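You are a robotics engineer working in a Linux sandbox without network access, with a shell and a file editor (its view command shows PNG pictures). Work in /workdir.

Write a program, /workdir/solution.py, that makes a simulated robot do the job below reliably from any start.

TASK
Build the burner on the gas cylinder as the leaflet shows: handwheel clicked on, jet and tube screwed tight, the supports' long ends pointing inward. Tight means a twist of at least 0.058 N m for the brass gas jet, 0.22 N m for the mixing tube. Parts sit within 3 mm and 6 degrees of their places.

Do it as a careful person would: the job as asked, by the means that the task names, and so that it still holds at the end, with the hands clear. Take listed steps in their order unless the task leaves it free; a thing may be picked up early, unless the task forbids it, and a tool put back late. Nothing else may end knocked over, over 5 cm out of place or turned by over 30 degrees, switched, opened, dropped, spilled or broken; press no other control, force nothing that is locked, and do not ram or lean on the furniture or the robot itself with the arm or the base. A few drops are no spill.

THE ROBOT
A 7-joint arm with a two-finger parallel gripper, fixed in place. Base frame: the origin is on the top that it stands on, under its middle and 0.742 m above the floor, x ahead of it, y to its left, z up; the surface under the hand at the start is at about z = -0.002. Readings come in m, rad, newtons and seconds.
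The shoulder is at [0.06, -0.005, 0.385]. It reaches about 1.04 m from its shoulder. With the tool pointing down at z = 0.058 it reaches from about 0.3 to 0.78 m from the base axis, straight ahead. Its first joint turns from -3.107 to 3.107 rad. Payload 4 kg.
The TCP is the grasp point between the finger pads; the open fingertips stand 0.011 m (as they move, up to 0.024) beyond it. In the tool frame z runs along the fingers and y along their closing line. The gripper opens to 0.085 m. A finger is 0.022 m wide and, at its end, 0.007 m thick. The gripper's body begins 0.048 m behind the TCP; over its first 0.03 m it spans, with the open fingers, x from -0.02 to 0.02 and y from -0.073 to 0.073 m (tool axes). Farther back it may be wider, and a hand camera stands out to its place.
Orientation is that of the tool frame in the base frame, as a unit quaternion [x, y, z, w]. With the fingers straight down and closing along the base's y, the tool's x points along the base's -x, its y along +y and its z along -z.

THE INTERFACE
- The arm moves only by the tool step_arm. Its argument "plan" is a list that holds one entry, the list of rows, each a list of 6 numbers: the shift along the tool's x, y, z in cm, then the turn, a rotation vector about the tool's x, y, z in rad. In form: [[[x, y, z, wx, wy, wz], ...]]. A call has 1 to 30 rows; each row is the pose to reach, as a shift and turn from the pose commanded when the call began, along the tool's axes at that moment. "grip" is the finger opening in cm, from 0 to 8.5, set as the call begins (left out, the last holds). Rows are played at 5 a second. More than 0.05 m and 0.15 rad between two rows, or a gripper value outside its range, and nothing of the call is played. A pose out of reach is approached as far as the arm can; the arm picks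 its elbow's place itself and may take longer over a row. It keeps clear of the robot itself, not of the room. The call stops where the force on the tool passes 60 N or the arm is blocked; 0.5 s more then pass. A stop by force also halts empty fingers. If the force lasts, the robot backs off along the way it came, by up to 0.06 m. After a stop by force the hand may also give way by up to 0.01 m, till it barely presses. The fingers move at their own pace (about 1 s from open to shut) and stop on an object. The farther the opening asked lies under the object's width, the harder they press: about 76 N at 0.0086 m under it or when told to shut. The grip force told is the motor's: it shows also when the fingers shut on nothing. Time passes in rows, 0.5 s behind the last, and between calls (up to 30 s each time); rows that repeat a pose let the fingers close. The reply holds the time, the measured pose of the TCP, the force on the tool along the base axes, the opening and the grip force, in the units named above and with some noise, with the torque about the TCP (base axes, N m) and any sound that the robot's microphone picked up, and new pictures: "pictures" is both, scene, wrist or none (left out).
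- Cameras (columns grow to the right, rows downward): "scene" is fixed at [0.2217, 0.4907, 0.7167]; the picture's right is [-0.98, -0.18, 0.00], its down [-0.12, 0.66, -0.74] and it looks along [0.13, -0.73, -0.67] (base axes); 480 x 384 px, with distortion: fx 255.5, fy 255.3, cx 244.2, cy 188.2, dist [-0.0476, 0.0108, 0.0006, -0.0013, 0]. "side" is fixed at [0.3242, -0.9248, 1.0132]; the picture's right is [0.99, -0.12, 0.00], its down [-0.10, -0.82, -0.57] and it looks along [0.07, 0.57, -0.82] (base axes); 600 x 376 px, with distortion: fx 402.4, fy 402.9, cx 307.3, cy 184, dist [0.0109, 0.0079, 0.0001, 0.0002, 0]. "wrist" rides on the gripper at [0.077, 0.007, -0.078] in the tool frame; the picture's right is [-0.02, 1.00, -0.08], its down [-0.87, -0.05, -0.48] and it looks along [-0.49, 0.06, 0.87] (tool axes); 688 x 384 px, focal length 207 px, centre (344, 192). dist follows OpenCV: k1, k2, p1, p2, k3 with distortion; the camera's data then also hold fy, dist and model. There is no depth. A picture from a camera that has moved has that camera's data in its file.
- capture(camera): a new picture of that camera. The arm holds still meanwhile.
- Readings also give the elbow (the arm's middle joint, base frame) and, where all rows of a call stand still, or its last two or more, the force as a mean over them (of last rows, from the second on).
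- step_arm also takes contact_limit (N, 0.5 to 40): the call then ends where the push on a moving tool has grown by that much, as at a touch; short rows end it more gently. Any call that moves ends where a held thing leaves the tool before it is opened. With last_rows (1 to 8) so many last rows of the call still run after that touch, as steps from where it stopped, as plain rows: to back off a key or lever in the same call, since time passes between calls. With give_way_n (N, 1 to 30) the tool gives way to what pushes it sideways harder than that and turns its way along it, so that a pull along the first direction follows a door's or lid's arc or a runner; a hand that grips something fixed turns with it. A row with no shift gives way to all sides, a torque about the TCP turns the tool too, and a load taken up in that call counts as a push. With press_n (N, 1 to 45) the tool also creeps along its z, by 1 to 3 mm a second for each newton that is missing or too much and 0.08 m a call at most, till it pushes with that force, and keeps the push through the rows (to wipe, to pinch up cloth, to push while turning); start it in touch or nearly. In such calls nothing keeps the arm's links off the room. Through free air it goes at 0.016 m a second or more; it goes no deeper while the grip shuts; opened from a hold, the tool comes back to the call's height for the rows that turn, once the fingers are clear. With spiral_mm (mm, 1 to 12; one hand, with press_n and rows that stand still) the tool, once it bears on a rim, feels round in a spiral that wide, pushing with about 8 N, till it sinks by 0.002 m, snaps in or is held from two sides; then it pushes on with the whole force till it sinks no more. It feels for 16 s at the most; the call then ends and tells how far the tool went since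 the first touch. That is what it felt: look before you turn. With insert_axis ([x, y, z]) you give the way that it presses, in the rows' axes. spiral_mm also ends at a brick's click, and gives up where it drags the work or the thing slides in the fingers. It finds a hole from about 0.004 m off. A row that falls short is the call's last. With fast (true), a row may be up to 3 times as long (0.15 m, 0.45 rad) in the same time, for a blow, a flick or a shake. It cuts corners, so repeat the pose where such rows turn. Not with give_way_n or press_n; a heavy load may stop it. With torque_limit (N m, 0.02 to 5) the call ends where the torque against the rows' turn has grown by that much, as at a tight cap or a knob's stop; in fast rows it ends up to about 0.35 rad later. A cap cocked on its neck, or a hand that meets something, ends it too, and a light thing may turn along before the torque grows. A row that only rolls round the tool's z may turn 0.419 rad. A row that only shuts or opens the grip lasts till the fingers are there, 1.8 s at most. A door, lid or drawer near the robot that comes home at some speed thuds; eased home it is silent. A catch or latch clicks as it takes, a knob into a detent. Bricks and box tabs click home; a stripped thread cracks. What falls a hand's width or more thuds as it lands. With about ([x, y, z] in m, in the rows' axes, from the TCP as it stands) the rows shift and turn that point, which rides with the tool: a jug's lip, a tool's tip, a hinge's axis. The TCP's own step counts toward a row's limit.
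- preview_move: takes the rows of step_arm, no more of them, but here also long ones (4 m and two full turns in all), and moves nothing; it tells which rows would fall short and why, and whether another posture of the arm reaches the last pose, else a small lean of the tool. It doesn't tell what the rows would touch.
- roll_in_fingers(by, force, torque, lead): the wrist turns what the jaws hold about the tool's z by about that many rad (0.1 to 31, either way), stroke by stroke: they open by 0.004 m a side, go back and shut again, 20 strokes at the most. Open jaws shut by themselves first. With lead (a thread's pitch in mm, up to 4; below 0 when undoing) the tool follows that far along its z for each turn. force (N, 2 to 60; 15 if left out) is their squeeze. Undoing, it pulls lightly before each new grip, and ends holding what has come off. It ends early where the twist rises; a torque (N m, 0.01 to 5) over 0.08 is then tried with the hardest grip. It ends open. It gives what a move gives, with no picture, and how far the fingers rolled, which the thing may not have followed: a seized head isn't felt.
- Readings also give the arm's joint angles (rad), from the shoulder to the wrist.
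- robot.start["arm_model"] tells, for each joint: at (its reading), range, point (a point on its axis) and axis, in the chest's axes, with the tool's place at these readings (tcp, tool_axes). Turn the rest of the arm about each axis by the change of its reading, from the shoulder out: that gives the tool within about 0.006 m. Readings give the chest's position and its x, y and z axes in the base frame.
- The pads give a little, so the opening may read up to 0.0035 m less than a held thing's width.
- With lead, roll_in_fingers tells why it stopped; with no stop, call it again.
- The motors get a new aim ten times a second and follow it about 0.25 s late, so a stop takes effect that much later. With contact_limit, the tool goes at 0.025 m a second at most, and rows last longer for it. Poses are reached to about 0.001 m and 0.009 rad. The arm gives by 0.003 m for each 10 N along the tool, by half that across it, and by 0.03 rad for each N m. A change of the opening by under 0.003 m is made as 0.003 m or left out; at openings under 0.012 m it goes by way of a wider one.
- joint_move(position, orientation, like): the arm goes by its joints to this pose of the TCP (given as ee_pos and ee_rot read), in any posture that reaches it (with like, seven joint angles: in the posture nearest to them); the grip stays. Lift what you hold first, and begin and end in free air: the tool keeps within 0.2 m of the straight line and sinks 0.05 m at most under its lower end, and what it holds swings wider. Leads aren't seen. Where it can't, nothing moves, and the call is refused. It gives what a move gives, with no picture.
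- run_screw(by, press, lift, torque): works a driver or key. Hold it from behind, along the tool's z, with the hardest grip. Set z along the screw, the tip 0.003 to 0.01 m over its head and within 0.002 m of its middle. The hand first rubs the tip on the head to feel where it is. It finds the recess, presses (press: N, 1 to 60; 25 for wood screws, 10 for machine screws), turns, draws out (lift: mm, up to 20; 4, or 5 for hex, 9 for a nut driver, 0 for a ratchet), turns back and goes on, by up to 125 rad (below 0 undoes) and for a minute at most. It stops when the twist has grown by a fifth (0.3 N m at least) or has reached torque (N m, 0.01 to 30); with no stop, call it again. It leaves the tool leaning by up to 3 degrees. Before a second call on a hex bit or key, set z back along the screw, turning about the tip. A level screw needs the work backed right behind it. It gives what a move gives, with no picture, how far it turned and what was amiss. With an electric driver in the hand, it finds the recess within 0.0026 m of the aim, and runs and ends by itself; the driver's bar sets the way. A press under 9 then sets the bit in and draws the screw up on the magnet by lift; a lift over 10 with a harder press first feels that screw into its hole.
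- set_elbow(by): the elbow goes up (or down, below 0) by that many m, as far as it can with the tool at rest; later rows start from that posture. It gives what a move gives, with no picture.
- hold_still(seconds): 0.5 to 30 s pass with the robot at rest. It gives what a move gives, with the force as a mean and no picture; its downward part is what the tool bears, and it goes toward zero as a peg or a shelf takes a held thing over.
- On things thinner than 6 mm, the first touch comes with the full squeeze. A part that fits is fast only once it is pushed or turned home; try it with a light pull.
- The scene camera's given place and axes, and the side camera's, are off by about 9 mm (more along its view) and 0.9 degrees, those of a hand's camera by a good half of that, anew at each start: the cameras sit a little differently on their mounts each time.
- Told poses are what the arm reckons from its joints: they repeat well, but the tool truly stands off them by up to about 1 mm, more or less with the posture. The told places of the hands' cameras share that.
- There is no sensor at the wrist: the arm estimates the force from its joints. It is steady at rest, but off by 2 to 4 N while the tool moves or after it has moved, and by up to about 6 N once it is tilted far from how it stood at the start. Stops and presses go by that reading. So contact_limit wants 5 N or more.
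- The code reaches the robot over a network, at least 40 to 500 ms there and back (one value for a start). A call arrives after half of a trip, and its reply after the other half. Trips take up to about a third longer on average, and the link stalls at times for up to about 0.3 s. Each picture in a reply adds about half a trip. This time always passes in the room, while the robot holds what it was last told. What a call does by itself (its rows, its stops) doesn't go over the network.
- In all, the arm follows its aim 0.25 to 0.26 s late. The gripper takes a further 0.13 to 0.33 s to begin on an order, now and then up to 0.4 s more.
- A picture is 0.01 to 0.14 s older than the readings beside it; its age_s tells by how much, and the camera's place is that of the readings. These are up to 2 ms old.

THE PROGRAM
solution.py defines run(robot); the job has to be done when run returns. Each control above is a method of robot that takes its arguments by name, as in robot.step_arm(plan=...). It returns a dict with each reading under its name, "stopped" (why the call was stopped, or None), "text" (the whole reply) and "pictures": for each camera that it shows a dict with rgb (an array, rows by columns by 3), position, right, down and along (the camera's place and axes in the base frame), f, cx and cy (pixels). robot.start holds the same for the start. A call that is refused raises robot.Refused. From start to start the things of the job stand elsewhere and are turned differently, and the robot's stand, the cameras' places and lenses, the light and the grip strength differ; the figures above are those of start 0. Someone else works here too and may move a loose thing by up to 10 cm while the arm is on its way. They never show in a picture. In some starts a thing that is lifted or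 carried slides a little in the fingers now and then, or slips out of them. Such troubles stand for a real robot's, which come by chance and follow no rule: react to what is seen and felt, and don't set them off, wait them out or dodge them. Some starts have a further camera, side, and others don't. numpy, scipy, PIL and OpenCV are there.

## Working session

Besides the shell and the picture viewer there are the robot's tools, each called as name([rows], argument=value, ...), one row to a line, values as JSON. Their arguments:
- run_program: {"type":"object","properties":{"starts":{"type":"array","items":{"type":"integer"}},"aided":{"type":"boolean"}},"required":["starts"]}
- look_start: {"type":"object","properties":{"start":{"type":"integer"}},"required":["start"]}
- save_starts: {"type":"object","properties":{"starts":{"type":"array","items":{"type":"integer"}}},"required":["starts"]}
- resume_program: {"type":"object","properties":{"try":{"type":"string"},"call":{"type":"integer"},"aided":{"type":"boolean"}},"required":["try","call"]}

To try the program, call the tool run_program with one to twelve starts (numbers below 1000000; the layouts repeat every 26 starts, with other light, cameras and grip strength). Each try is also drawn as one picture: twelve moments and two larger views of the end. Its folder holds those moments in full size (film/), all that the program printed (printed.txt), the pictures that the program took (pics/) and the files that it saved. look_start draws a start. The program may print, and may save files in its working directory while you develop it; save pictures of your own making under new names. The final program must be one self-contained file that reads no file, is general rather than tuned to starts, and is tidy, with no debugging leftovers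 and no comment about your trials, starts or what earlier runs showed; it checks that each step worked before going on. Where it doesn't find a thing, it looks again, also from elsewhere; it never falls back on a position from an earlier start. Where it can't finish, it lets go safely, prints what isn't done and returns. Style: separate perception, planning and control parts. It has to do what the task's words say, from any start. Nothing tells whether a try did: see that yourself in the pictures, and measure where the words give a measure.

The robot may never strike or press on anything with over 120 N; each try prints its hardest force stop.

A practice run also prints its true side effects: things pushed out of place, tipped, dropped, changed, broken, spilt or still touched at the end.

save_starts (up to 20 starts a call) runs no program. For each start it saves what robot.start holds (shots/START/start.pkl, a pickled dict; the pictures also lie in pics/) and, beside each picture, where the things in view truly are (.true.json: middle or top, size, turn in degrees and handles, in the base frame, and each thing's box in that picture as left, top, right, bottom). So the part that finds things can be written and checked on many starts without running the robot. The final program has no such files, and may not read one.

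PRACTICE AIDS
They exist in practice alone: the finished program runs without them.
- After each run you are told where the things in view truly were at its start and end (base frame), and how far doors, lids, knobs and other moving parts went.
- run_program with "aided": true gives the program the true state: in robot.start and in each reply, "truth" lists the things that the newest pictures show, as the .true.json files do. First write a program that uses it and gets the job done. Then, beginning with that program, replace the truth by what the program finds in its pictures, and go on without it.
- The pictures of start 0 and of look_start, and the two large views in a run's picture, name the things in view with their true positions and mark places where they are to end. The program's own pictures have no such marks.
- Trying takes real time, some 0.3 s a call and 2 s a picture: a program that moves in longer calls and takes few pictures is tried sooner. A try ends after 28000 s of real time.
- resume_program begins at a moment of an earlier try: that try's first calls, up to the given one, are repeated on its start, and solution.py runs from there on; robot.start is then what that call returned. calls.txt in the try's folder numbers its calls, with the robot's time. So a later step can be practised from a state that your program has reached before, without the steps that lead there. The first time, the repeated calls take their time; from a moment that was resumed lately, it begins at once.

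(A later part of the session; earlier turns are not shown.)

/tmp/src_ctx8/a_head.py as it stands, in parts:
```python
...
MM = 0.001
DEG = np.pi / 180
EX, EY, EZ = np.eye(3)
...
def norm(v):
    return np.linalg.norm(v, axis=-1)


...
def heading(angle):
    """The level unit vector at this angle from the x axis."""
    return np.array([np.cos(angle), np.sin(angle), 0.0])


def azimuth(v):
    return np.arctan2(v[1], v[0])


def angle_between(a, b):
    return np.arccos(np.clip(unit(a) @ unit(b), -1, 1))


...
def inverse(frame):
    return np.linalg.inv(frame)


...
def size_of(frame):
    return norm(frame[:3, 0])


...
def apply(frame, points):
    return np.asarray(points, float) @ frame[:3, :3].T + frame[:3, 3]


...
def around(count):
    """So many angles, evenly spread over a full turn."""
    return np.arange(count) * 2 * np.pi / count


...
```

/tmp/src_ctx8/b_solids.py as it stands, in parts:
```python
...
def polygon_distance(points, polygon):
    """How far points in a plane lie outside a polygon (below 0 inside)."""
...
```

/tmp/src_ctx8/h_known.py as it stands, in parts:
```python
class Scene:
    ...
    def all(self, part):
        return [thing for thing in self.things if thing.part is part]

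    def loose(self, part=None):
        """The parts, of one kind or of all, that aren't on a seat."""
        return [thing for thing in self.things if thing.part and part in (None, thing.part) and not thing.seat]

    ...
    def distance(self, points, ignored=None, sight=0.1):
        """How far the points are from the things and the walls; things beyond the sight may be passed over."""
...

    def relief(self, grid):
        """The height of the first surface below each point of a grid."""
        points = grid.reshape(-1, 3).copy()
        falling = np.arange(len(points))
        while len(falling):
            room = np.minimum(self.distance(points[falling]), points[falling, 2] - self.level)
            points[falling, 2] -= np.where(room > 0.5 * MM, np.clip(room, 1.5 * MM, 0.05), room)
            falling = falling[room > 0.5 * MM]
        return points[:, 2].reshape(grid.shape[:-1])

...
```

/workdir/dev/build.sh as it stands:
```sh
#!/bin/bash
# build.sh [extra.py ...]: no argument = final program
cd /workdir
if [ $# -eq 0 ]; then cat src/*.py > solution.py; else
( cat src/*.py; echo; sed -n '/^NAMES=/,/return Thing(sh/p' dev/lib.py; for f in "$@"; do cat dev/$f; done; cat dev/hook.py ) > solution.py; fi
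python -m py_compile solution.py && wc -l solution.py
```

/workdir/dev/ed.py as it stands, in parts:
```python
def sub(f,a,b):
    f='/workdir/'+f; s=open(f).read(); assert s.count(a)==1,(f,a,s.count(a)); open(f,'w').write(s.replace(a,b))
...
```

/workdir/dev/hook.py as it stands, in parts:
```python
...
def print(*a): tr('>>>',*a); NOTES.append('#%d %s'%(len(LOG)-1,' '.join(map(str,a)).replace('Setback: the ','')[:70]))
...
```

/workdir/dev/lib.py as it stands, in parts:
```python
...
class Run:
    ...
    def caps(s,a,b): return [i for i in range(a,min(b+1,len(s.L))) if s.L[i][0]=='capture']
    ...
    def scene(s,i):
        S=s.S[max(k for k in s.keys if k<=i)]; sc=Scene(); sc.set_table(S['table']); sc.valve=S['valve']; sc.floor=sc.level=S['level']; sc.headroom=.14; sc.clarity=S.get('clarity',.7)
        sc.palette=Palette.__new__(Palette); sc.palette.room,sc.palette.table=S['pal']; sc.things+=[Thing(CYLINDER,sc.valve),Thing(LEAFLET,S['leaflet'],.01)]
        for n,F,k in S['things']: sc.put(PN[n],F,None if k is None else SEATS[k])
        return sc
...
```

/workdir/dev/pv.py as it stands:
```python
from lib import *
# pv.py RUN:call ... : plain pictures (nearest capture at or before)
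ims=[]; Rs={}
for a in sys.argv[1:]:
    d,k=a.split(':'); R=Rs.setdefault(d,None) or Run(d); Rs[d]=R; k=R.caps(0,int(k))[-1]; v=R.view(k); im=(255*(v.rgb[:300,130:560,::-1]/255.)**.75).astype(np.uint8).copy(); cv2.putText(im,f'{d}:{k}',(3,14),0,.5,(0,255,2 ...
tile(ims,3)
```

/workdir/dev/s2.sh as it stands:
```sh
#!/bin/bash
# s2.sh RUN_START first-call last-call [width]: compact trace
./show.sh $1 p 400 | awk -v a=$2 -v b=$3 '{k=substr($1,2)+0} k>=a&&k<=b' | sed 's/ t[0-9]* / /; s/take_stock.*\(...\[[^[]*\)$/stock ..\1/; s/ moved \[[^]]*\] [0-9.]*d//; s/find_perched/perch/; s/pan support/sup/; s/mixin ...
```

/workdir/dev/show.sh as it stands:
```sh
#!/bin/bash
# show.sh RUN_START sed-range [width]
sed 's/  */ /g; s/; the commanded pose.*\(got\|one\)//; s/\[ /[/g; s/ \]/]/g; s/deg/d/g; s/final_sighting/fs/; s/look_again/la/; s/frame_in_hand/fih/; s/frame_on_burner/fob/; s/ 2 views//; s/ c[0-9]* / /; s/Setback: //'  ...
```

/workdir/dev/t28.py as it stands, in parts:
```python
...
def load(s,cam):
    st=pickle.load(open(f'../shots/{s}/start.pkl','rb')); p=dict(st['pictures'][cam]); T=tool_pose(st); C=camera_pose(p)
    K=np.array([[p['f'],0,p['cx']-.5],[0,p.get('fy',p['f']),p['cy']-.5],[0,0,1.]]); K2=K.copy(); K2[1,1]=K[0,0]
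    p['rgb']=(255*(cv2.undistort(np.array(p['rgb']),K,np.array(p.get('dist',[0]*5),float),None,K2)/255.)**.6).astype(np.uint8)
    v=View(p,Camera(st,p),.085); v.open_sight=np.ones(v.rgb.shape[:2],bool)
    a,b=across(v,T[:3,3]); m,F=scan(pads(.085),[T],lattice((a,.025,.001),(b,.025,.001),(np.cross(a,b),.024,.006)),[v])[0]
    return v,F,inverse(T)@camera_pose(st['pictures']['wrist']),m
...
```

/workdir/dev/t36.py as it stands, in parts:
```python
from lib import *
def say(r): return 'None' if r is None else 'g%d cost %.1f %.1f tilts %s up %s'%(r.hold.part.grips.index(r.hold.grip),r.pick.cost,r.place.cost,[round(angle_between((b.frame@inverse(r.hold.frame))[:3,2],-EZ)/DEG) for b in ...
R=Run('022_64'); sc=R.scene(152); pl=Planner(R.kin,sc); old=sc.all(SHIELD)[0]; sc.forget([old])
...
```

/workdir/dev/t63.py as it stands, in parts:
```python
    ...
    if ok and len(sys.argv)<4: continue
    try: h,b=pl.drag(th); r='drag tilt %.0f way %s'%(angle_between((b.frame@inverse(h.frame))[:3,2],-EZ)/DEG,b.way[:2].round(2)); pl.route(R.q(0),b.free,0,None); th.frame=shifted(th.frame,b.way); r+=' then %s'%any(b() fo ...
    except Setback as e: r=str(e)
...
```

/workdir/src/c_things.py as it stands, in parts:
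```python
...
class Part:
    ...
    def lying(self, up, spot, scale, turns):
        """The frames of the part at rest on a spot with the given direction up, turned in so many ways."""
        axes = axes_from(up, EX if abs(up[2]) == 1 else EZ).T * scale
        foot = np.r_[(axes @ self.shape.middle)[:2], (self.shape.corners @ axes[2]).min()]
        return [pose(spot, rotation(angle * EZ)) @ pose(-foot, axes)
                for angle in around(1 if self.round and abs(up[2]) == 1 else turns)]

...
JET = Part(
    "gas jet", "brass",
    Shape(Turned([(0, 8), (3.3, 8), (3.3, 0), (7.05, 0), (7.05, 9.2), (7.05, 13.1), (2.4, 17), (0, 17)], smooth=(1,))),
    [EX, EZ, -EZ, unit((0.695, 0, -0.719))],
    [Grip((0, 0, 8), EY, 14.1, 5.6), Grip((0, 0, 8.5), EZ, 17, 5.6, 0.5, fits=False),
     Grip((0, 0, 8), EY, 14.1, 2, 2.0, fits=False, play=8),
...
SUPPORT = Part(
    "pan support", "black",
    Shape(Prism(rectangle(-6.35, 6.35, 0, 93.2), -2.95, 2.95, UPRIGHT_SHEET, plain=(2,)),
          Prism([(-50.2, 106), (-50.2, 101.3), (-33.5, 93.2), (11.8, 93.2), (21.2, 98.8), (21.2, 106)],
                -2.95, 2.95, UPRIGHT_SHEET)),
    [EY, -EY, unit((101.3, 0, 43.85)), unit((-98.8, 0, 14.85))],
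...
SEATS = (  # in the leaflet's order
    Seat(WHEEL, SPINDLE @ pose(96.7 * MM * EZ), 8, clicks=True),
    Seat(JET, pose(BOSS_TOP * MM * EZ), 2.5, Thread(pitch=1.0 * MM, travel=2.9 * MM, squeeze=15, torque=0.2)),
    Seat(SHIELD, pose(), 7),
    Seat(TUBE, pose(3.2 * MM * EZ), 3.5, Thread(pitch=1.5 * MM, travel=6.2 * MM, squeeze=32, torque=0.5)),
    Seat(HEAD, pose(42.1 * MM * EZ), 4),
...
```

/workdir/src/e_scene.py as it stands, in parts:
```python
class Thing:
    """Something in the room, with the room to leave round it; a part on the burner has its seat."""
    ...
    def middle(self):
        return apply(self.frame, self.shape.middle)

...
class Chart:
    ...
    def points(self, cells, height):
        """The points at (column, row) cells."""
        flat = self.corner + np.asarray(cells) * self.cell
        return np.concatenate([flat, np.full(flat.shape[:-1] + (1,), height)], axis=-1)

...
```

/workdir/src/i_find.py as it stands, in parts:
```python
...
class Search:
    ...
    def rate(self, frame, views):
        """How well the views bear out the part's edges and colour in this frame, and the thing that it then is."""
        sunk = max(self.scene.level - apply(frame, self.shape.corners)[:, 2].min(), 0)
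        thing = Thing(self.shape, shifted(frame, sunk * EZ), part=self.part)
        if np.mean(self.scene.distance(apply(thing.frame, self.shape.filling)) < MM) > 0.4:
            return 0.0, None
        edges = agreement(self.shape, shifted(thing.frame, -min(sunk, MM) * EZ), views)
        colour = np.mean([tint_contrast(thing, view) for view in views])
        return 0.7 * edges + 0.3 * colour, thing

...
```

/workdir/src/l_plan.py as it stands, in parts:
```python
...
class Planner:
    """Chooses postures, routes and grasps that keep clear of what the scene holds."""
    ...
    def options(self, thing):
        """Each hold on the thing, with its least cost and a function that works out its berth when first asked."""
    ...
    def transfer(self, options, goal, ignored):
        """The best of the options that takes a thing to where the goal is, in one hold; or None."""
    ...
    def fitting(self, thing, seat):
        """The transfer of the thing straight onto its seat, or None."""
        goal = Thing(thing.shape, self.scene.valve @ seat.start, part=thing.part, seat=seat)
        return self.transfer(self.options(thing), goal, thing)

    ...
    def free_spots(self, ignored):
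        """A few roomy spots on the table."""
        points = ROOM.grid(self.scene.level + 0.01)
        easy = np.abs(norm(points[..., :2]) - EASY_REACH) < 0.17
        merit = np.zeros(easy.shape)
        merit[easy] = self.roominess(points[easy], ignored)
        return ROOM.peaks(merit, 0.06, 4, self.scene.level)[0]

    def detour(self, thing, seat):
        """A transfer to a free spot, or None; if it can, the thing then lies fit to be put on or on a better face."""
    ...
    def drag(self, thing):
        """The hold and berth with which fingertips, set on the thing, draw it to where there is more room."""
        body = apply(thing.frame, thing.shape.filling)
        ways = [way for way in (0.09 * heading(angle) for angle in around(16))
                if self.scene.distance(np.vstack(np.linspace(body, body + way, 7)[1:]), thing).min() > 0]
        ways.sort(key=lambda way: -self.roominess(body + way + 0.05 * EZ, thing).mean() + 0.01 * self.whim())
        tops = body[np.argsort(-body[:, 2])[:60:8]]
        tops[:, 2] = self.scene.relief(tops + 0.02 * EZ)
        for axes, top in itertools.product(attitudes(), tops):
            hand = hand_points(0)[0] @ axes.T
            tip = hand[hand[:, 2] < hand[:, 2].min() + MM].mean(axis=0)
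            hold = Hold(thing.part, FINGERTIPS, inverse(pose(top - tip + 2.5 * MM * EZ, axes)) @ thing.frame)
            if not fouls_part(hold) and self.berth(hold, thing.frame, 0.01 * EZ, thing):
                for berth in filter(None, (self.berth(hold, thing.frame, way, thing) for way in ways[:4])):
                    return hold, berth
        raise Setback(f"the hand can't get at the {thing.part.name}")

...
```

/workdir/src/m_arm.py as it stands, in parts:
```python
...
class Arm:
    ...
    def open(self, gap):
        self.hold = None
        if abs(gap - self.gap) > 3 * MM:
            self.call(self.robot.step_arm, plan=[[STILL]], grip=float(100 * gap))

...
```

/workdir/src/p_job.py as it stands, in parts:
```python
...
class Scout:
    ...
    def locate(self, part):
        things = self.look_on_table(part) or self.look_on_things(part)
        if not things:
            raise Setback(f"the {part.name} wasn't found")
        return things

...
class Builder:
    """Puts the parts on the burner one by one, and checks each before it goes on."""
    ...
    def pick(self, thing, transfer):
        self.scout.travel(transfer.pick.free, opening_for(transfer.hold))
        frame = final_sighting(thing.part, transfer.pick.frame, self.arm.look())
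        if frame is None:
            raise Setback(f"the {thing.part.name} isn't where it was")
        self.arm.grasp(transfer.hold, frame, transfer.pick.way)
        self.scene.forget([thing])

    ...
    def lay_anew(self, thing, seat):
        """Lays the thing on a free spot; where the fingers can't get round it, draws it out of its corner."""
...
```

View /workdir/dev/v.png

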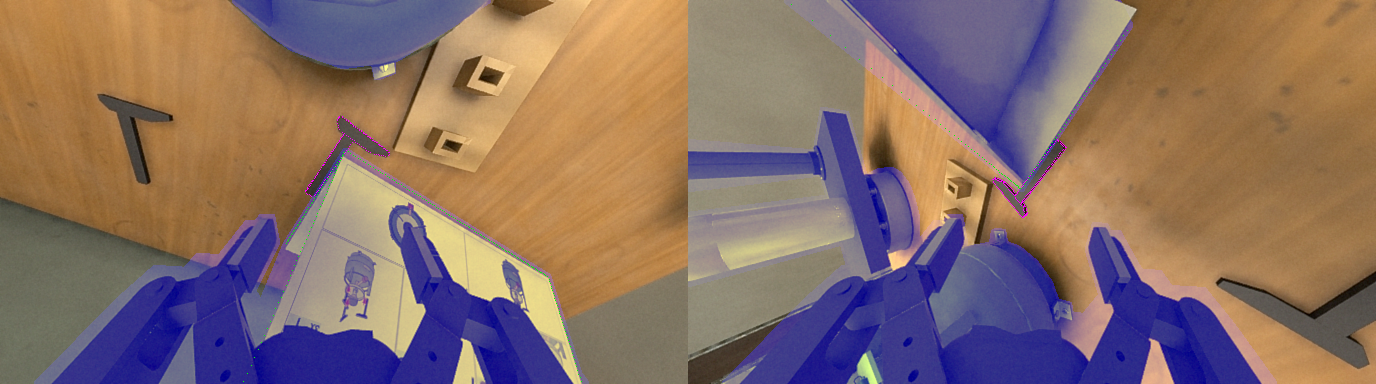

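```bash
cd /workdir/dev; python - <<'E'
from ed import *
sub('src/i_find.py','''np.mean(self.scene.distance(apply(thing.frame, self.shape.filling)) < MM) > 0.4''','''self.scene.taken(apply(thing.frame, self.shape.filling)).mean() > 0.4''')
sub('src/h_known.py','''    def relief(self''','''    def taken(self, points):
        """Which of the points lie in a thing or off the table."""
        inside = [thing.distance(points) + thing.margin < MM for thing in self.things]
        return np.any(inside, axis=0) | (polygon_distance(points[:, :2], self.bounds) > 0)

    def relief(self''')
sub('src/l_plan.py','''        ways = [way for way in (0.09 * heading(angle) for angle in around(16))
                if self.scene.distance(np.vstack(np.linspace(body, body + way, 7)[1:]), thing).min() > 0]
''','''        least = min(self.scene.distance(body, thing).min(), 0)
        ways = [way for way in (0.09 * heading(angle) for angle in around(16))
                if self.scene.distance(np.vstack(np.linspace(body, body + way, 7)[1:]), thing).min() > least]
''')
E
cat > t27.py <<'E'
from lib import *
def say(r): return 'None' if r is None else 'g%d cost %.1f %.1f tilts %s'%(r.hold.part.grips.index(r.hold.grip),r.pick.cost,r.place.cost,[round(angle_between((b.frame@inverse(r.hold.frame))[:3,2],-EZ)/DEG) for b in (r.pick,r.place)])
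for a in sys.argv[1:]:
    d,i,k=a.split(':'); R=Run(d); sc=R.scene(int(i)); pl=Planner(R.kin,sc); seat=SEATS[int(k)]
    for th in sc.loose(seat.part):
        t=time.time(); tf=pl.fitting(th,seat); t1=time.time(); df=tf or pl.detour(th,seat); t2=time.time(); dr=''
        if not tf:
            try: h,b=pl.drag(th); dr='drag tilt %.0f way %s'%(angle_between((b.frame@inverse(h.frame))[:3,2],-EZ)/DEG,b.way[:2].round(2))
            except Setback as e: dr=str(e)
        print(a,th.middle,say(tf),'|',tf is None and say(df),dr,'t %.1f %.1f %.1f'%(t1-t,t2-t1,time.time()-t2))
E
python t27.py 027_104:848:8 026_101:421:8 027_104:244:1
```

```text
027_104:848:8 [ 0.69  -0.18   0.001] g2 cost 3.5 3.0 tilts [45, 45] | False  t 0.4 0.0 0.0
027_104:848:8 [ 0.488 -0.048  0.001] None | None drag tilt 36 way [ 0.06 -0.06] t 0.7 4.5 13.3
026_101:421:8 [ 0.292 -0.251 -0.005] None | g4 cost 3.7 2.2 tilts [0, 0] drag tilt 0 way [-0.09  0.  ] t 0.7 1.0 0.3
027_104:244:1 [ 0.621 -0.299  0.008] None | g2 cost 2.5 2.3 tilts [4, 0] the hand can't get at the gas jet t 3.0 136.3 36.8
```

```bash
cd /workdir/dev; cat > t67.py <<'E'
from lib import *
R=Run('027_104'); sc=R.scene(244); pl=Planner(R.kin,sc); th=sc.loose(JET)[0]; seat=SEATS[1]
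print([(t.part.name,t.middle.round(3),bool(t.seat)) for t in sc.all(JET)])
opt=pl.options(th); print([(JET.grips.index(h.grip),round(angle_between((b().frame@inverse(h.frame))[:3,2],-EZ)/DEG)) for _,h,b in opt if b()])
spot=pl.free_spots(th)[0]
for fr in JET.lying(EX,spot,size_of(th.frame),8)[:3]:
    laid=Thing(JET.shape,fr,part=JET); t=time.time(); a=pl.transfer(opt,laid,th); t1=time.time(); f=pl.fitting(laid,seat); print(spot,bool(a),bool(f),t1-t,time.time()-t1)
E
python t67.py; grep -h "pick gas jet" ../runs/02[5-7]*/trace.txt | grep -v "\[0, 0\]" | cut -d' ' -f7- | tr '\n' ';' | sed 's/cost [0-9. ]*tilts//g'
```

```text
[('gas jet', array([ 0.621, -0.299,  0.008]), False)]
[(2, 51), (2, 49), (2, 41), (2, 40), (2, 32), (2, 29), (2, 30), (2, 24), (2, 20), (2, 21), (2, 15), (2, 8), (2, 11), (2, 6), (2, 4), (2, 4), (2, 8), (2, 6), (2, 12), (2, 20), (2, 15), (2, 21), (2, 29), (2, 24), (2, 30), (2, 36), (2, 32), (2, 40), (2, 41), (2, 49), (2, 51), (2, 58), (2, 61), (2, 4), (2, 4), (2, 8), (2, 12), (2, 6), (2, 20), (2, 21), (2, 15), (2, 29), (2, 30), (2, 24), (2, 36), (2, 40), (2, 32), (2, 49), (2, 41), (2, 58), (2, 51), (2, 61), (2, 51), (2, 41), (2, 49), (2, 32), (2, 40), (2, 29), (2, 24), (2, 30), (2, 20), (2, 15), (2, 21), (2, 8), (2, 6), (2, 11)]
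[ 0.69  -0.1   -0.002] False False 0.0442662239074707 0.8011555671691895
[ 0.69  -0.1   -0.002] False False 0.04190778732299805 0.7888648509979248
[ 0.69  -0.1   -0.002] False False 0.04246068000793457 0.7260162830352783
grip 0  [9, 9];grip 0  [45, 45];grip 0  [36, 54];grip 0  [45, 45];grip 0  [54, 36];grip 0  [27, 63];grip 1  [42, 3];grip 0  [45, 45];grip 0  [45, 45];grip 1  [18, 3];grip 0  [45, 45];grip 1  [15, 0];grip 0  [27, 63];grip 0  [45, 45];grip 1  [15, 0];grip 0  [45, 45];grip 1  [12, 3];grip 0  [27, 63];grip 0  [16, 27];grip 0  [18, 0];grip 0  [6, 18];grip 0  [9, 9];grip 0  [36, 54];grip 1  [15, 0];grip 0  [36, 54];grip 0  [9, 9];grip 5  [45, 45];grip 0  [27, 63];grip 0  [36, 54];grip 0  [45, 45];grip 1  [15, 0];grip 0  [45, 45];grip 5  [27, 16];grip 0  [27, 27];grip 0  [27, 27];grip 0  [45, 45];grip 1  [12, 3];grip 0  [54, 36];grip 0  [9, 9];grip 0  [45, 45];grip 0  [27, 63];grip 0  [36, 54];grip 0  [45, 45];grip 0  [45, 45];grip 4  [9, 9];grip 0  [54, 36];grip 0  [54, 36];grip 1  [15, 0];grip 0  [38, 36];grip 0  [27, 27];grip 0  [45, 45];grip 0  [36, 54];
```

```bash
cd /workdir/dev; cat > forcedrag.py <<'E'
_DRAGGED=set(); _fetch=Builder.fetch
def _drag_fetch(self,seat,misplaced):
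    if not misplaced and _NOW[0] in _DROPPED and _NOW[0] not in _DRAGGED:
        thing=self.scout.locate(seat.part)[0]
        if seat.part is not SUPPORT or thing.middle[2]<.04:
            _DRAGGED.add(_NOW[0]); self.planner.detour=lambda *a:None
            try: self.lay_anew(thing,seat)
            except Setback as e: print('DRAGFAIL',e)
            del self.planner.detour
    return _fetch(self,seat,misplaced)
Builder.fetch=_drag_fetch
E
./build.sh inject.py forcedrag.py
```

```text
2368 solution.py
```

run_program(starts=[106,108,109,110], aided=true)

```text
start 106: the program ran to its end; ended at 3808 s after 1242 calls; force stops 0; side effects: stove tube was dropped, not set down; picture: runs/028_start106/film.png
truly, at the start (base frame, m): wind shield middle [0.31, 0.019, 0.005], turned 3.0 degrees; brass burner head middle [0.176, -0.327, 0.006], turned -17.0 degrees; black burner cap middle [0.205, -0.189, 0.0], turned 91.0 degrees; pan support middle [0.41, -0.669, 0.059], turned 92.0 degrees; pan support middle [0.351, -0.671, 0.059], turned 92.0 degrees; pan support middle [0.293, -0.673, 0.059], turned 92.0 degrees; red handwheel middle [0.548, -0.248, 0.019], turned -83.0 degrees; brass gas jet middle [0.445, -0.298, -0.001], turned 33.0 degrees; mixing tube middle [0.487, -0.119, 0.006], turned -125.0 degrees
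truly, at the end (base frame, m): wind shield middle [0.309, -0.411, 0.19], turned -66.0 degrees; brass burner head middle [0.176, -0.327, 0.006], turned -17.0 degrees; black burner cap middle [0.205, -0.189, 0.0], turned 91.0 degrees; pan support middle [0.239, -0.407, 0.218], turned 177.0 degrees; pan support middle [0.342, -0.472, 0.217], turned -63.0 degrees; pan support middle [0.348, -0.353, 0.217], turned 57.0 degrees; red handwheel middle [0.419, -0.416, 0.156], turned 87.0 degrees; brass gas jet middle [0.31, -0.411, 0.202], turned 116.0 degrees; mixing tube middle [0.31, -0.411, 0.213], turned 124.0 degrees
t3808 c1605 #48 Setback: INJ the handwheel dropped at r 0.21 z 0.13.; #162 Setback: INJ the gas jet dropped at r 0.09 z 0.27.; #270 Setback: INJ the wind shield dropped at r 0.05 z 0.29.; #1241 Stopped: some. Not done: mixing tube, burner head, burner cap, pan sup 18

start 108: the program ran to its end; ended at 5439 s after 1438 calls; force stops 0; side effects: stove knob on the floor; stove arm3 was dropped, not set down; stove cap was dropped, not set down; stove arm1 was dropped, not set down; picture: runs/028_start108/film.png
truly, at the start (base frame, m): wind shield middle [0.652, 0.013, 0.007], turned -122.0 degrees; brass burner head middle [0.486, -0.259, 0.008], turned -165.0 degrees; black burner cap middle [0.903, -0.166, 0.003], turned -14.0 degrees; pan support middle [0.288, -0.008, 0.059], turned -35.0 degrees; pan support middle [0.32, 0.038, 0.059], turned -35.0 degrees; pan support middle [0.352, 0.084, 0.059], turned -35.0 degrees; red handwheel middle [0.446, -0.391, 0.022], turned 117.0 degrees; brass gas jet middle [0.406, -0.408, 0.002], turned -2.0 degrees; mixing tube middle [0.28, -0.204, 0.008], turned -34.0 degrees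; leaflet middle [0.355, 0.254, 0.123], turned -30.0 degrees; slotted block middle [0.328, 0.033, 0.014], turned -35.0 degrees
truly, at the end (base frame, m): wind shield middle [0.446, -0.118, 0.185], turned 153.0 degrees; brass burner head middle [0.446, -0.119, 0.227], turned -121.0 degrees; black burner cap middle [0.447, -0.118, 0.243], turned -144.0 degrees; pan support middle [0.43, 0.148, -0.002], turned 40.0 degrees; pan support middle [0.478, -0.176, 0.211], turned -61.0 degrees; pan support middle [0.243, 0.087, -0.002], turned -102.0 degrees; red handwheel middle [0.242, -1.281, -0.73], turned 174.0 degrees; brass gas jet middle [0.516, -0.125, 0.127], turned 81.0 degrees; mixing tube middle [0.446, -0.118, 0.201], turned -74.0 degrees; leaflet middle [0.363, 0.325, 0.123], turned -16.0 degrees
t5438 c3347 #46 Setback: INJ the handwheel dropped at r 0.19 z 0.14.; #141 handwheel wasn't found.; #237 handwheel wasn't found.; #1433 Stopped: some. Not done: handwheel, gas jet, pan support, pan support. 26

start 109: the program ran to its end; ended at 4396 s after 1307 calls; force stops 0; side effects: stove arm1 was dropped, not set down; stove tube was dropped, not set down; stove dish was dropped, not set down; picture: runs/028_start109/film.png
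truly, at the start (base frame, m): wind shield middle [0.457, -0.108, 0.007], turned 72.0 degrees; brass burner head middle [0.085, 0.157, 0.008], turned -89.0 degrees; black burner cap middle [0.491, 0.186, 0.003], turned -87.0 degrees; pan support middle [0.296, 0.609, 0.062], turned -106.0 degrees; pan support middle [0.354, 0.592, 0.062], turned -106.0 degrees; pan support middle [0.412, 0.576, 0.062], turned -106.0 degrees; red handwheel middle [0.305, 0.015, 0.022], turned 70.0 degrees; brass gas jet middle [0.461, 0.031, 0.001], turned 1.0 degrees; mixing tube middle [0.443, 0.268, 0.008], turned -148.0 degrees
truly, at the end (base frame, m): wind shield middle [0.329, 0.341, 0.197], turned -173.0 degrees; brass burner head middle [0.085, 0.157, 0.008], turned -89.0 degrees; black burner cap middle [0.491, 0.186, 0.003], turned -87.0 degrees; pan support middle [0.298, 0.405, 0.225], turned 116.0 degrees; pan support middle [0.401, 0.336, 0.225], turned -4.0 degrees; pan support middle [0.29, 0.281, 0.225], turned -124.0 degrees; red handwheel middle [0.217, 0.348, 0.162], turned 86.0 degrees; brass gas jet middle [0.327, 0.264, 0.135], turned 173.0 degrees; mixing tube middle [0.329, 0.341, 0.215], turned 120.0 degrees
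t4396 c2034 #76 Setback: INJ the handwheel dropped at r 0.18 z 0.25.; #190 Setback: INJ the gas jet dropped at r 0.08 z 0.26.; #290 gas jet wasn't found.; #1306 Stopped: some. Not done: gas jet, burner head, burner cap. 17

start 110: the program ran to its end; ended at 4570 s after 1301 calls; force stops 0; side effects: stove tube was dropped, not set down; stove arm1 was dropped, not set down; stove head was dropped, not set down; stove dish was dropped, not set down; picture: runs/028_start110/film.png
truly, at the start (base frame, m): wind shield middle [0.431, 0.55, 0.005], turned -42.0 degrees; brass burner head middle [0.782, 0.312, 0.006], turned 169.0 degrees; black burner cap middle [0.497, -0.047, 0.0], turned 104.0 degrees; pan support middle [0.188, 0.141, 0.056], turned -10.0 degrees; pan support middle [0.198, 0.196, 0.056], turned -10.0 degrees; pan support middle [0.207, 0.251, 0.056], turned -10.0 degrees; red handwheel middle [0.636, 0.27, 0.019], turned 179.0 degrees; brass gas jet middle [0.671, 0.015, -0.001], turned 150.0 degrees; mixing tube middle [0.801, 0.413, 0.005], turned 170.0 degrees; parts board middle [0.586, 0.271, 0.005], turned -1.0 degrees; slotted block middle [0.207, 0.194, 0.011], turned -10.0 degrees
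truly, at the end (base frame, m): wind shield middle [0.58, 0.504, 0.005], turned 176.0 degrees; brass burner head middle [0.315, 0.387, 0.013], turned 143.0 degrees; black burner cap middle [0.497, -0.047, 0.0], turned 104.0 degrees; pan support middle [0.287, 0.292, 0.003], turned 161.0 degrees; pan support middle [0.44, 0.246, 0.208], turned -29.0 degrees; pan support middle [0.165, 0.285, -0.005], turned 78.0 degrees; red handwheel middle [0.383, 0.173, 0.149], turned -179.0 degrees; brass gas jet middle [0.382, 0.278, 0.193], turned 156.0 degrees; mixing tube middle [0.382, 0.278, 0.198], turned 6.0 degrees; parts board middle [0.586, 0.273, 0.005], turned -1.0 degrees; slotted block middle [0.207, 0.193, 0.011], turned -10.0 degrees
t4570 c2115 #46 Setback: INJ the handwheel dropped at r 0.25 z 0.10.; #136 Setback: INJ the gas jet dropped at r 0.27 z 0.18.; #227 Setback: INJ the wind shield dropped at r 0.17 z 0.23.; #1297 Stopped: some. Not done: wind shield, burner head, burner cap, pan sup 27
```

```bash
cd /workdir/dev; sed -i 's/s\/find_perched\/perch\//s\/match_tumbled\/mt\//' s2.sh; cat > s3.sh <<'E'
#!/bin/bash
# s3.sh RUN: setbacks, drags and steps only
./s2.sh $1 ${2:-0} ${3:-9999} 90 | grep ">>>\|drag\|=====\|REFUSED" | sed 's/do_step ===== /OK /; s/>>> //; s/INJ the/INJ/; s/ dropped at//; s/ way .*//' | tr '\n' ';'; echo
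E
chmod +x s3.sh; for s in 106 108 109 110; do ./s3.sh 028_$s; echo; done
```

```text
#48 INJ wheel r 0.21 z 0.13.;#88 drag tilt 0;#143 OK wheel;#162 INJ jet r 0.09 z 0.27.;#208 drag tilt 18;#254 OK jet;#270 INJ shield r 0.05 z 0.29.;#355 drag tilt 0;#459 OK shield;#479 INJ tube r 0.02 z 0.30.;#553 tube wasn't found.;#700 tube wasn't found.;#777 tube wasn't found.;#778 FAILED the tube couldn't be put on;#778 OK tube;#778 OK head;#778 OK cap;#795 INJ sup r 0.09 z 0.35.;#833 sup didn't go home.;#862 arm stopped on its way: None.;#910 sup didn't go home.;#918 FAILED the sup couldn't be put on;#918 OK sup;#934 INJ sup r 0.24 z 0.18.;#948 drag tilt 0;#966 sup isn't in the fingers.;#1030 sup isn't in the fingers.;#1064 OK sup;#1158 sup isn't in the fingers.;#1199 drag tilt 0;#1219 REFUSED joint_move it found no;#1223 REFUSED joint_move it found no;#1241 OK sup;#1241 Stopped: some. Not done: tube, head, burner cap, sup.;

#46 INJ wheel r 0.19 z 0.14.;#141 wheel wasn't found.;#237 wheel wasn't found.;#336 wheel wasn't found.;#337 FAILED the wheel couldn't be put on;#337 OK wheel;#344 jet isn't where it was.;#387 INJ jet r 0.04 z 0.25.;#455 drag tilt 0;#522 fingers shut to 0 mm, which isn't the width of the jet.;#634 fingers shut to 0 mm, which isn't the width of the jet.;#636 FAILED the jet couldn't be put on;#636 OK jet;#653 INJ shield r 0.23 z 0.19.;#736 drag tilt 0;#764 OK shield;#802 INJ tube r 0.31 z 0.09.;#849 drag tilt 0;#888 OK tube;#906 INJ head r 0.15 z 0.10.;#979 drag tilt 0;#1011 OK head;#1026 INJ cap r 0.07 z 0.31.;#1101 drag tilt 0;#1129 OK cap;#1146 INJ sup r 0.10 z 0.33.;#1179 OK sup;#1196 INJ sup r 0.10 z 0.29.;#1243 drag tilt 18;#1255 fingers shut to 0 mm, which isn't the width of the sup.;#1271 drag tilt 0;#1283 drag tilt 18;#1301 drag tilt 0;#1314 drag tilt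 0;#1314 no hold was found on the sup.;#1320 hand can't get at the sup.;#1321 FAILED the sup couldn't be put on;#1321 OK sup;#1333 drag tilt 0;#1338 hand can't get at the sup.;#1351 drag tilt 18;#1369 drag tilt 18;#1385 drag tilt 18;#1395 fingers met something before they were round the sup.;#1411 fingers met something before they were round the sup.;#1431 fingers met something before they were round the sup.;#1433 FAILED the sup couldn't be put on;#1433 OK sup;#1433 Stopped: some. Not done: wheel, jet, sup, pan support.;

#76 INJ wheel r 0.18 z 0.25.;#119 drag tilt 0;#133 drag tilt 18;#174 OK wheel;#190 INJ jet r 0.08 z 0.26.;#290 jet wasn't found.;#417 jet wasn't found.;#517 drag tilt 0;#612 jet wasn't found.;#613 FAILED the jet couldn't be put on;#613 OK jet;#629 INJ shield r 0.09 z 0.30.;#669 drag tilt 0;#720 OK shield;#756 INJ tube r 0.45 z 0.21.;#792 drag tilt 0;#806 REFUSED joint_move it found no;#835 OK tube;#841 hand can't get at the head.;#848 hand can't get at the head.;#855 hand can't get at the head.;#951 head wasn't found.;#952 FAILED the head couldn't be put on;#952 OK head;#952 OK cap;#968 INJ sup r 0.05 z 0.39.;#1003 OK sup;#1020 INJ sup r 0.12 z 0.31.;#1064 drag tilt 0;#1127 OK sup;#1175 REFUSED joint_move it found no;#1201 INJ sup r 0.07 z 0.36.;#1249 drag tilt 0;#1306 OK sup;#1306 Stopped: some. Not done: jet, head, burner cap.;

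#46 INJ wheel r 0.25 z 0.10.;#87 drag tilt 0;#120 OK wheel;#136 INJ jet r 0.27 z 0.18.;#170 drag tilt 0;#213 OK jet;#227 INJ shield r 0.17 z 0.23.;#267 drag tilt 0;#281 shield isn't in the fingers.;#324 shield isn't in the fingers.;#365 fingers shut to 0 mm, which isn't the width of the shield.;#367 FAILED the shield couldn't be put on;#367 OK shield;#406 INJ tube r 0.02 z 0.31.;#433 REFUSED joint_move it found no;#496 drag tilt 0;#588 tube wasn't found.;#704 tube didn't get tight.;#734 OK tube;#745 head isn't in the fingers.;#763 INJ head r 0.09 z 0.31.;#907 head wasn't found.;#1083 head wasn't found.;#1084 FAILED the head couldn't be put on;#1084 OK head;#1084 OK cap;#1099 INJ sup r 0.15 z 0.22.;#1138 OK sup;#1155 INJ sup r 0.13 z 0.35.;#1198 drag tilt 0;#1204 hand can't get at the sup.;#1219 hand can't get at the sup.;#1228 hand can't get at the sup.;#1229 FAILED the sup couldn't be put on;#1229 OK sup;#1234 hand can't get at the sup.;#1243 hand can't get at the sup.;#1256 fingers shut to 0 mm, which isn't the width of the sup.;#1279 drag tilt 18;#1295 fingers shut to 0 mm, which isn't the width of the sup.;#1297 FAILED the sup couldn't be put on;#1297 OK sup;#1297 Stopped: some. Not done: shield, head, burner cap, sup, pan support.;
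```

```bash
cd /workdir/dev; python - <<'E'
from lib import *
for d in ('027_109','028_109'):
    R=Run(d); sc=R.scene(R.keys[0]); print(d,R.L[0][2]['ee_pos'],sc.valve[:3,3],sc.table.round(2).tolist(),[(t.part.name[-4:],t.middle[:2].round(2).tolist()) for t in sc.loose()])
for f in sorted(glob.glob('../runs/0[12]*/states.pkl')):
    n=int(f.split('start')[1].split('/')[0])
    if n%26==5:
        S=pickle.load(open(f,'rb')); k=[k for k in S if isinstance(k,int)]
        if k: print(f,S[k[0]]['valve'][:3,3])
E
ls ../runs/028_start109/film | head -3; python pv.py 028_109:841 028_109:838 028_108:1395
```

```text
027_109 [0.4293, -0.1644, 0.4602] [ 0.432 -0.336  0.182] [[-0.31, -0.13], [0.54, -1.09], [1.2, -0.51], [0.36, 0.45]] [('ield', [0.67, -0.58]), ('lock', [0.28, -0.15]), ('port', [0.32, -0.11]), ('port', [0.27, -0.14]), ('port', [0.22, -0.17]), ('oard', [0.55, -0.47]), ('heel', [0.58, -0.51]), (' cap', [0.65, -0.33]), ('head', [0.39, -0.64]), ('tube', [0.57, -0.3]), (' jet', [0.74, -0.46])]
028_109 [0.3425, 0.3068, 0.462] [0.329 0.34  0.184] [[-0.1, -0.29], [0.76, -0.32], [0.81, 0.97], [-0.05, 1.01]] [('ield', [0.46, -0.11]), ('lock', [0.35, 0.58]), ('port', [0.41, 0.58]), ('port', [0.3, 0.61]), ('port', [0.35, 0.59]), ('oard', [0.32, 0.07]), ('heel', [0.3, 0.01]), (' cap', [0.49, 0.19]), ('tube', [0.44, 0.27]), (' jet', [0.46, 0.03])]
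../runs/022_start57/states.pkl [ 0.432 -0.337  0.183]
../runs/023_start57/states.pkl [ 0.432 -0.337  0.183]
../runs/027_start109/states.pkl [ 0.432 -0.336  0.182]
../runs/028_start109/states.pkl [0.329 0.34  0.184]
00_0s.png
01_67s.png
02_184s.png
```

View /workdir/dev/v.png

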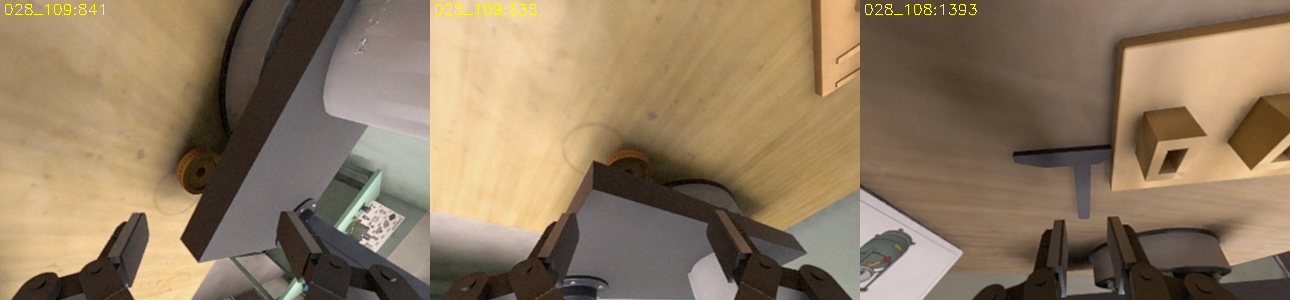

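```bash
cd /workdir/dev; python - <<'E'
from lib import *
D=collections.defaultdict(lambda:collections.defaultdict(list)); near={}
for f in sorted(glob.glob('../runs/0[12]*/states.pkl')):
    n=int(f.split('start')[1].split('/')[0]); S=pickle.load(open(f,'rb')); k=[k for k in S if isinstance(k,int)]
    if k:
        s=S[k[0]]; key=tuple((s['valve'][:2,3]*20).round()/20); D[n%26][key].append(n)
        if s['things']: near[n]=min(norm(F[:2,3]) for _,F,_ in s['things'])
for l in sorted(D): print(l,*['%.2f,%.2f:%s'%(*k,sorted(set(v))) for k,v in D[l].items()],'r%.2f'%min(near.get(n,9) for v in D[l].values() for n in v),end=' | ')
E
echo; ./s2.sh 028_108 1243 1433 120
```

```text
0 0.40,-0.20:[52, 78, 104] r0.32 | 1 0.50,0.15:[53, 105] r0.36 | 2 0.30,-0.40:[80, 106] r0.28 | 3 0.25,0.30:[81, 107] r0.29 | 4 0.45,-0.10:[56, 108] r0.30 | 5 0.45,-0.35:[57, 109] 0.35,0.35:[109] r0.29 | 6 0.40,0.30:[84, 110] r0.25 | 7 0.35,-0.45:[59] r0.32 | 8 0.30,0.15:[86] r0.17 | 9 0.40,-0.10:[87] r0.29 | 10 0.30,-0.35:[88] r0.31 | 11 0.50,-0.10:[63] r0.39 | 12 0.50,0.20:[64] r0.29 | 13 0.25,0.40:[65] r0.31 | 14 0.30,0.25:[66] r0.25 | 15 0.55,-0.20:[67] r0.39 | 16 0.30,-0.40:[94] r0.34 | 17 0.40,0.15:[95] r0.24 | 18 0.40,-0.20:[70] r0.25 | 19 0.15,0.50:[97] r0.27 | 20 0.55,-0.05:[98] r0.31 | 21 0.30,0.10:[99] r0.30 | 22 0.35,-0.35:[100] r0.18 | 23 0.30,-0.40:[101] r0.28 | 24 0.45,0.10:[76] 0.50,-0.25:[76] r0.37 | 25 0.45,-0.20:[103] r0.29 | 
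#1243 drag tilt 18 way [-0.064 -0.064 0.]
#1248 mt sup r0.03 z0.01 merit 0.29/0.64 at [0.305 0.058 0.03] err [-89.7 -47.7 23.6] 178.8d
#1248 la sup ag 0.65 at [0.396 0.106 0.007] err [0.7 -0.3 0.9] 89.8d
#1248 pick sup grip 0 1.9 0.1 [11, 0]
#1251 fs ag 0.36 [2. -5.3 -2.5] 0.0d err [23.9 -52.9 46.9] 100.7d
#1255 >>> fingers shut to 0 mm, which isn't the width of the sup.
#1263 la sup ag 0.63 at [0.396 0.106 0.007] err [0.8 0.2 0.7] 89.8d
#1263 detour None
#1268 stopped in row 5: TOUCH [1.1, -0.9, 0.2]
#1271 drag tilt 0 way [-0.09 0. 0.]
#1276 mt sup r0.03 z0.01 merit 0.25/0.64 at [0.313 0.084 0.038] err [-80.6 -24.4 39.6] 165.4d
#1276 la sup ag 0.57 at [0.394 0.107 -0.001] err [0.4 -0.6 0.7] 90.0d
#1276 detour None
#1280 stopped in row 5: TOUCH [-0.7, -0.5, -0.6]
#1283 drag tilt 18 way [-0.083 0.034 0.]
#1289 mt sup r0.03 z0.01 merit 0.24/0.64 at [0.3 0.072 0.025] err [-92.1 -37.4 26.5] 166.4d
#1289 mt sup r0.03 z-0.00 merit 0.15/0.64 at [0.327 0.123 0.026] err [-64.6 13.9 27.7] 155.7d
#1289 la sup ag 0.59 at [0.392 0.109 -0.001] err [0.4 0. 0.9] 90.0d
#1294 mt sup r0.03 z-0.00 merit 0.17/0.64 at [0.34 0.126 0.031] err [-52. 16.6 33.2] 141.4d
#1294 la sup ag 0.65 at [0.392 0.109 -0.001] err [0.2 -0.2 0.7] 90.0d
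#1294 detour None
#1301 drag tilt 0 way [-0.083 0.034 0.]
#1307 mt sup r0.03 z-0.00 merit 0.21/0.64 at [0.326 0.113 0.021] err [-66. 4.3 22.8] 158.0d
#1307 la sup ag 0.56 at [0.392 0.109 -0.001] err [0.3 -0.2 0.7] 90.0d
#1307 detour None
#1314 drag tilt 0 way [-0.083 0.034 0.]
#1314 >>> no hold was found on the sup.
#1320 mt sup r0.03 z-0.00 merit 0.21/0.64 at [0.298 0.121 0.017] err [-93.9 11.5 19.1] 115.1d
#1320 la sup ag 0.58 at [0.392 0.109 -0.001] err [0.1 -0.3 0.7] 90.0d
#1320 detour None
#1320 >>> hand can't get at the sup.
#1321 >>> FAILED the sup couldn't be put on
#1321 do_step ===== sup
#1326 mt sup r0.03 z0.01 merit 0.29/0.64 at [0.368 0.086 0.018] err [-23.5 -23.1 19.8] 88.6d
#1326 la sup ag 0.61 at [0.392 0.109 -0.001] err [0. -0.2 0.8] 90.0d
#1326 detour None
#1333 drag tilt 0 way [0.064 -0.064 0.]
#1338 mt sup r0.03 z-0.00 merit 0.17/0.64 at [0.443 0.074 0.046] err [-32.2 -43.3 45.] 74.6d
#1338 la sup ag 0.58 at [0.392 0.109 -0.001] err [0.4 0. 0.7] 90.0d
#1338 detour None
#1338 >>> hand can't get at the sup.
#1343 la sup ag 0.60 at [0.392 0.109 -0.001] err [0.4 -0.1 0.9] 90.0d
#1343 detour None
#1351 drag tilt 18 way [-0.083 0.034 0.]
#1357 mt sup r0.03 z0.02 merit 0.02/0.64 at [0.652 -0.124 0.03] err [173.9 51.8 -181.3] 92.1d
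#1357 la sup NONE
#1362 la sup ag 0.57 at [0.312 0.151 -0.001] err [1.8 -0.3 1.] 90.3d
#1362 detour None
#1366 stopped in row 5: TOUCH [1.3, -0.7, 3.0]
#1369 drag tilt 18 way [-0.064 -0.064 0.]
#1374 mt sup r0.03 z-0.00 merit 0.26/0.64 at [0.272 0.104 0.001] err [-38.5 -46.7 3.2] 90.4d
#1374 la sup ag 0.57 at [0.311 0.151 -0.001] err [1.1 -0. 0.8] 90.5d
#1378 la sup ag 0.62 at [0.311 0.151 -0.001] err [0.9 -0.2 0.7] 90.2d
#1378 detour None
#1385 drag tilt 18 way [-0.064 -0.064 0.]
#1390 la sup ag 0.65 at [0.244 0.087 -0.001] err [0.6 0.3 0.7] 90.1d
#1390 pick sup grip 2 3.0 5.5 [27, 63]
#1393 fs ag 0.56 [0. -0.2 -0.1] 0.0d err [0.6 0.1 0.6] 90.1d
#1395 stopped in row 4: TOUCH [2.1, 0.8, 0.1]
#1395 >>> fingers met something before they were round the sup.
#1402 la sup ag 0.65 at [0.244 0.087 -0.001] err [0.6 0.1 0.7] 90.0d
#1402 pick sup grip 2 4.5 4.0 [36, 54]
#1409 fs ag 0.50 [0.8 -0.4 -0.2] 0.0d err [1.4 -0.3 0.6] 90.0d
#1411 stopped in row 4: TOUCH [1.8, -0.2, 0.8]
#1411 >>> fingers met something before they were round the sup.
#1422 la sup ag 0.74 at [0.244 0.087 -0.001] err [0.9 0. 0.7] 90.1d
#1422 pick sup grip 2 5.6 3.3 [45, 45]
#1429 fs ag 0.55 [0.6 -0.4 -0.3] 0.0d err [1.5 -0.4 0.5] 90.1d
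#1431 stopped in row 4: TOUCH [0.4, 0.3, 1.4]
#1431 >>> fingers met something before they were round the sup.
#1433 >>> FAILED the sup couldn't be put on
#1433 do_step ===== sup
#1433 >>> Stopped: some. Not done: wheel, jet, sup, pan support.
```

```bash
cd /workdir/dev; cat > t68.py <<'E'
from lib import *
# when did bystanders move; how good was the leaflet's fit
for d in sys.argv[1:]:
    R=Run(d); last={}; sc=R.scene(R.keys[0])
    for i in R.caps(0,9999):
        for t in R.L[i][2].get('truth') or []:
            if t['name'] in ('leaflet','slotted block','parts board'):
                c=np.r_[t['centre'],t['yaw']*.002]
                if t['name'] not in last and t['name']=='leaflet': print(d,'leaflet',t['centre'],t['yaw'],t['size'],'mine',sc.things[2].middle,round(azimuth(sc.things[2].frame[:3,0])/DEG),round(size_of(sc.things[2].frame),2))
                if t['name'] in last and norm(c-last[t['name']][1])>.003: print('  ',t['name'],last[t['name']][0],'->',i,t['centre'],t['yaw'])
                last[t['name']]=i,c
E
python t68.py 028_108 028_106 028_109 028_110; cat calls.py; python calls.py 028_108:1266:1271 028_108:1297:1301
```

```text
028_108 leaflet [0.355, 0.254, 0.123] -30.0 [0.405, 0.186, 0.256] mine [0.355 0.252 0.127] -30 0.95
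   leaflet 1138 -> 1150 [0.358, 0.263, 0.123] -28.0
   leaflet 1188 -> 1201 [0.363, 0.325, 0.123] -16.0
   slotted block 1263 -> 1274 [0.317, 0.025, 0.014] -32.0
   slotted block 1343 -> 1355 [0.312, 0.025, 0.014] -29.0
   slotted block 1362 -> 1372 [0.285, -0.028, 0.014] -10.0
   slotted block 1378 -> 1388 [0.282, -0.038, 0.014] -9.0
028_106 leaflet [-0.009, -0.775, 0.118] 105.0 [0.399, 0.183, 0.252] mine [-0.007 -0.773  0.122] 105 0.94
   leaflet 1024 -> 1068 [-0.022, -0.792, 0.118] 110.0
   leaflet 1111 -> 1164 [0.006, -0.788, 0.118] 101.0
028_109 leaflet [0.604, 0.568, 0.127] -103.0 [0.42, 0.193, 0.265] mine [0.604 0.571 0.125] -103 1.0
   slotted block 1012 -> 1024 [0.349, 0.587, 0.014] -104.0
028_110 leaflet [0.099, 0.49, 0.135] -1.0 [0.452, 0.207, 0.285] mine [0.099 0.487 0.14 ] -1 1.06
   leaflet 734 -> 777 [0.092, 0.505, 0.135] 3.0
from lib import *
for a in sys.argv[1:]:
    d,k0,k1=a.split(':'); R=Run(d); print(d)
    for i in range(int(k0),int(k1)+1):
        n,k,o=R.L[i]
        if isinstance(o,str): print(' ',i,n,'REFUSED',np.round(k.get('position',0),3),np.round(k.get('like',0),2)); continue
        if n=='capture': continue
        print(' ',i,n,'t%.1f'%o['time'],np.round(o['ee_pos'],3),'gap %.1f f %.0f'%(o['finger_gap']*1000,o['finger_force']),o['contact_force'],(o['stopped'] or '')[:40],np.round(o['joint angles'],2) if os.environ.get('Q') else '')
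028_108
  1266 joint_move t4660.1 [0.388 0.098 0.089] gap 0.0 f 57 [1.0, 0.5, -0.9]  
  1267 step_arm t4662.7 [0.388 0.098 0.042] gap 0.0 f 57 [3.4, -0.6, -1.2]  
  1268 step_arm t4664.5 [0.388 0.098 0.038] gap 0.0 f 56 [1.1, -0.9, 0.2] stopped in row 5: the force on the tool  
  1269 step_arm t4668.8 [0.298 0.097 0.038] gap 0.0 f 56 [1.2, 1.7, -2.0]  
  1270 step_arm t4669.7 [0.298 0.097 0.047] gap 0.0 f 56 [2.1, 0.3, -0.3]  
  1271 step_arm t4672.5 [0.298 0.098 0.098] gap 0.0 f 56 [1.2, 1.8, -0.1]  
028_108
  1297 step_arm t4834.2 [0.394 0.091 0.045] gap 0.0 f 63 [0.5, 1.7, 0.2]  
  1298 step_arm t4835.9 [0.394 0.091 0.034] gap 0.0 f 63 [0.4, -1.2, 0.7]  
  1299 step_arm t4840.2 [0.31  0.126 0.034] gap 0.0 f 63 [2.4, -0.6, -0.4]  
  1300 step_arm t4841.1 [0.31  0.126 0.045] gap 0.0 f 63 [0.6, 0.9, -0.5]  
  1301 step_arm t4843.8 [0.31  0.126 0.095] gap 0.0 f 62 [0.4, -1.1, -2.3]  
```

```bash
cd /workdir/dev; python t68.py $(ls ../runs | grep "^02[2-7]") 2>&1 | awk '/mine/{h=$1; next} {if(h){print h; h=""} print}' | cut -c1-100
```

```text
022_start67
   leaflet 306 -> 315 [0.511, 0.294, 0.125] -44.0
022_start76
   parts board 342 -> 400 [0.421, -0.541, 0.011] -38.0
023_start67
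   slotted block 383 -> 393 [0.433, -0.022, 0.011] -69.0
026_start101
   slotted block 371 -> 380 [0.264, -0.148, 0.011] -67.0
027_start104
   leaflet 777 -> 789 [0.449, 0.161, 0.128] -59.0
027_start107
   slotted block 531 -> 544 [0.013, 0.349, 0.013] -11.0
027_start108
   leaflet 772 -> 784 [0.357, 0.261, 0.123] -28.0
   leaflet 1044 -> 1073 [0.353, 0.255, 0.123] -28.0
027_start109
   parts board 579 -> 645 [0.553, -0.466, 0.007] -53.0
```

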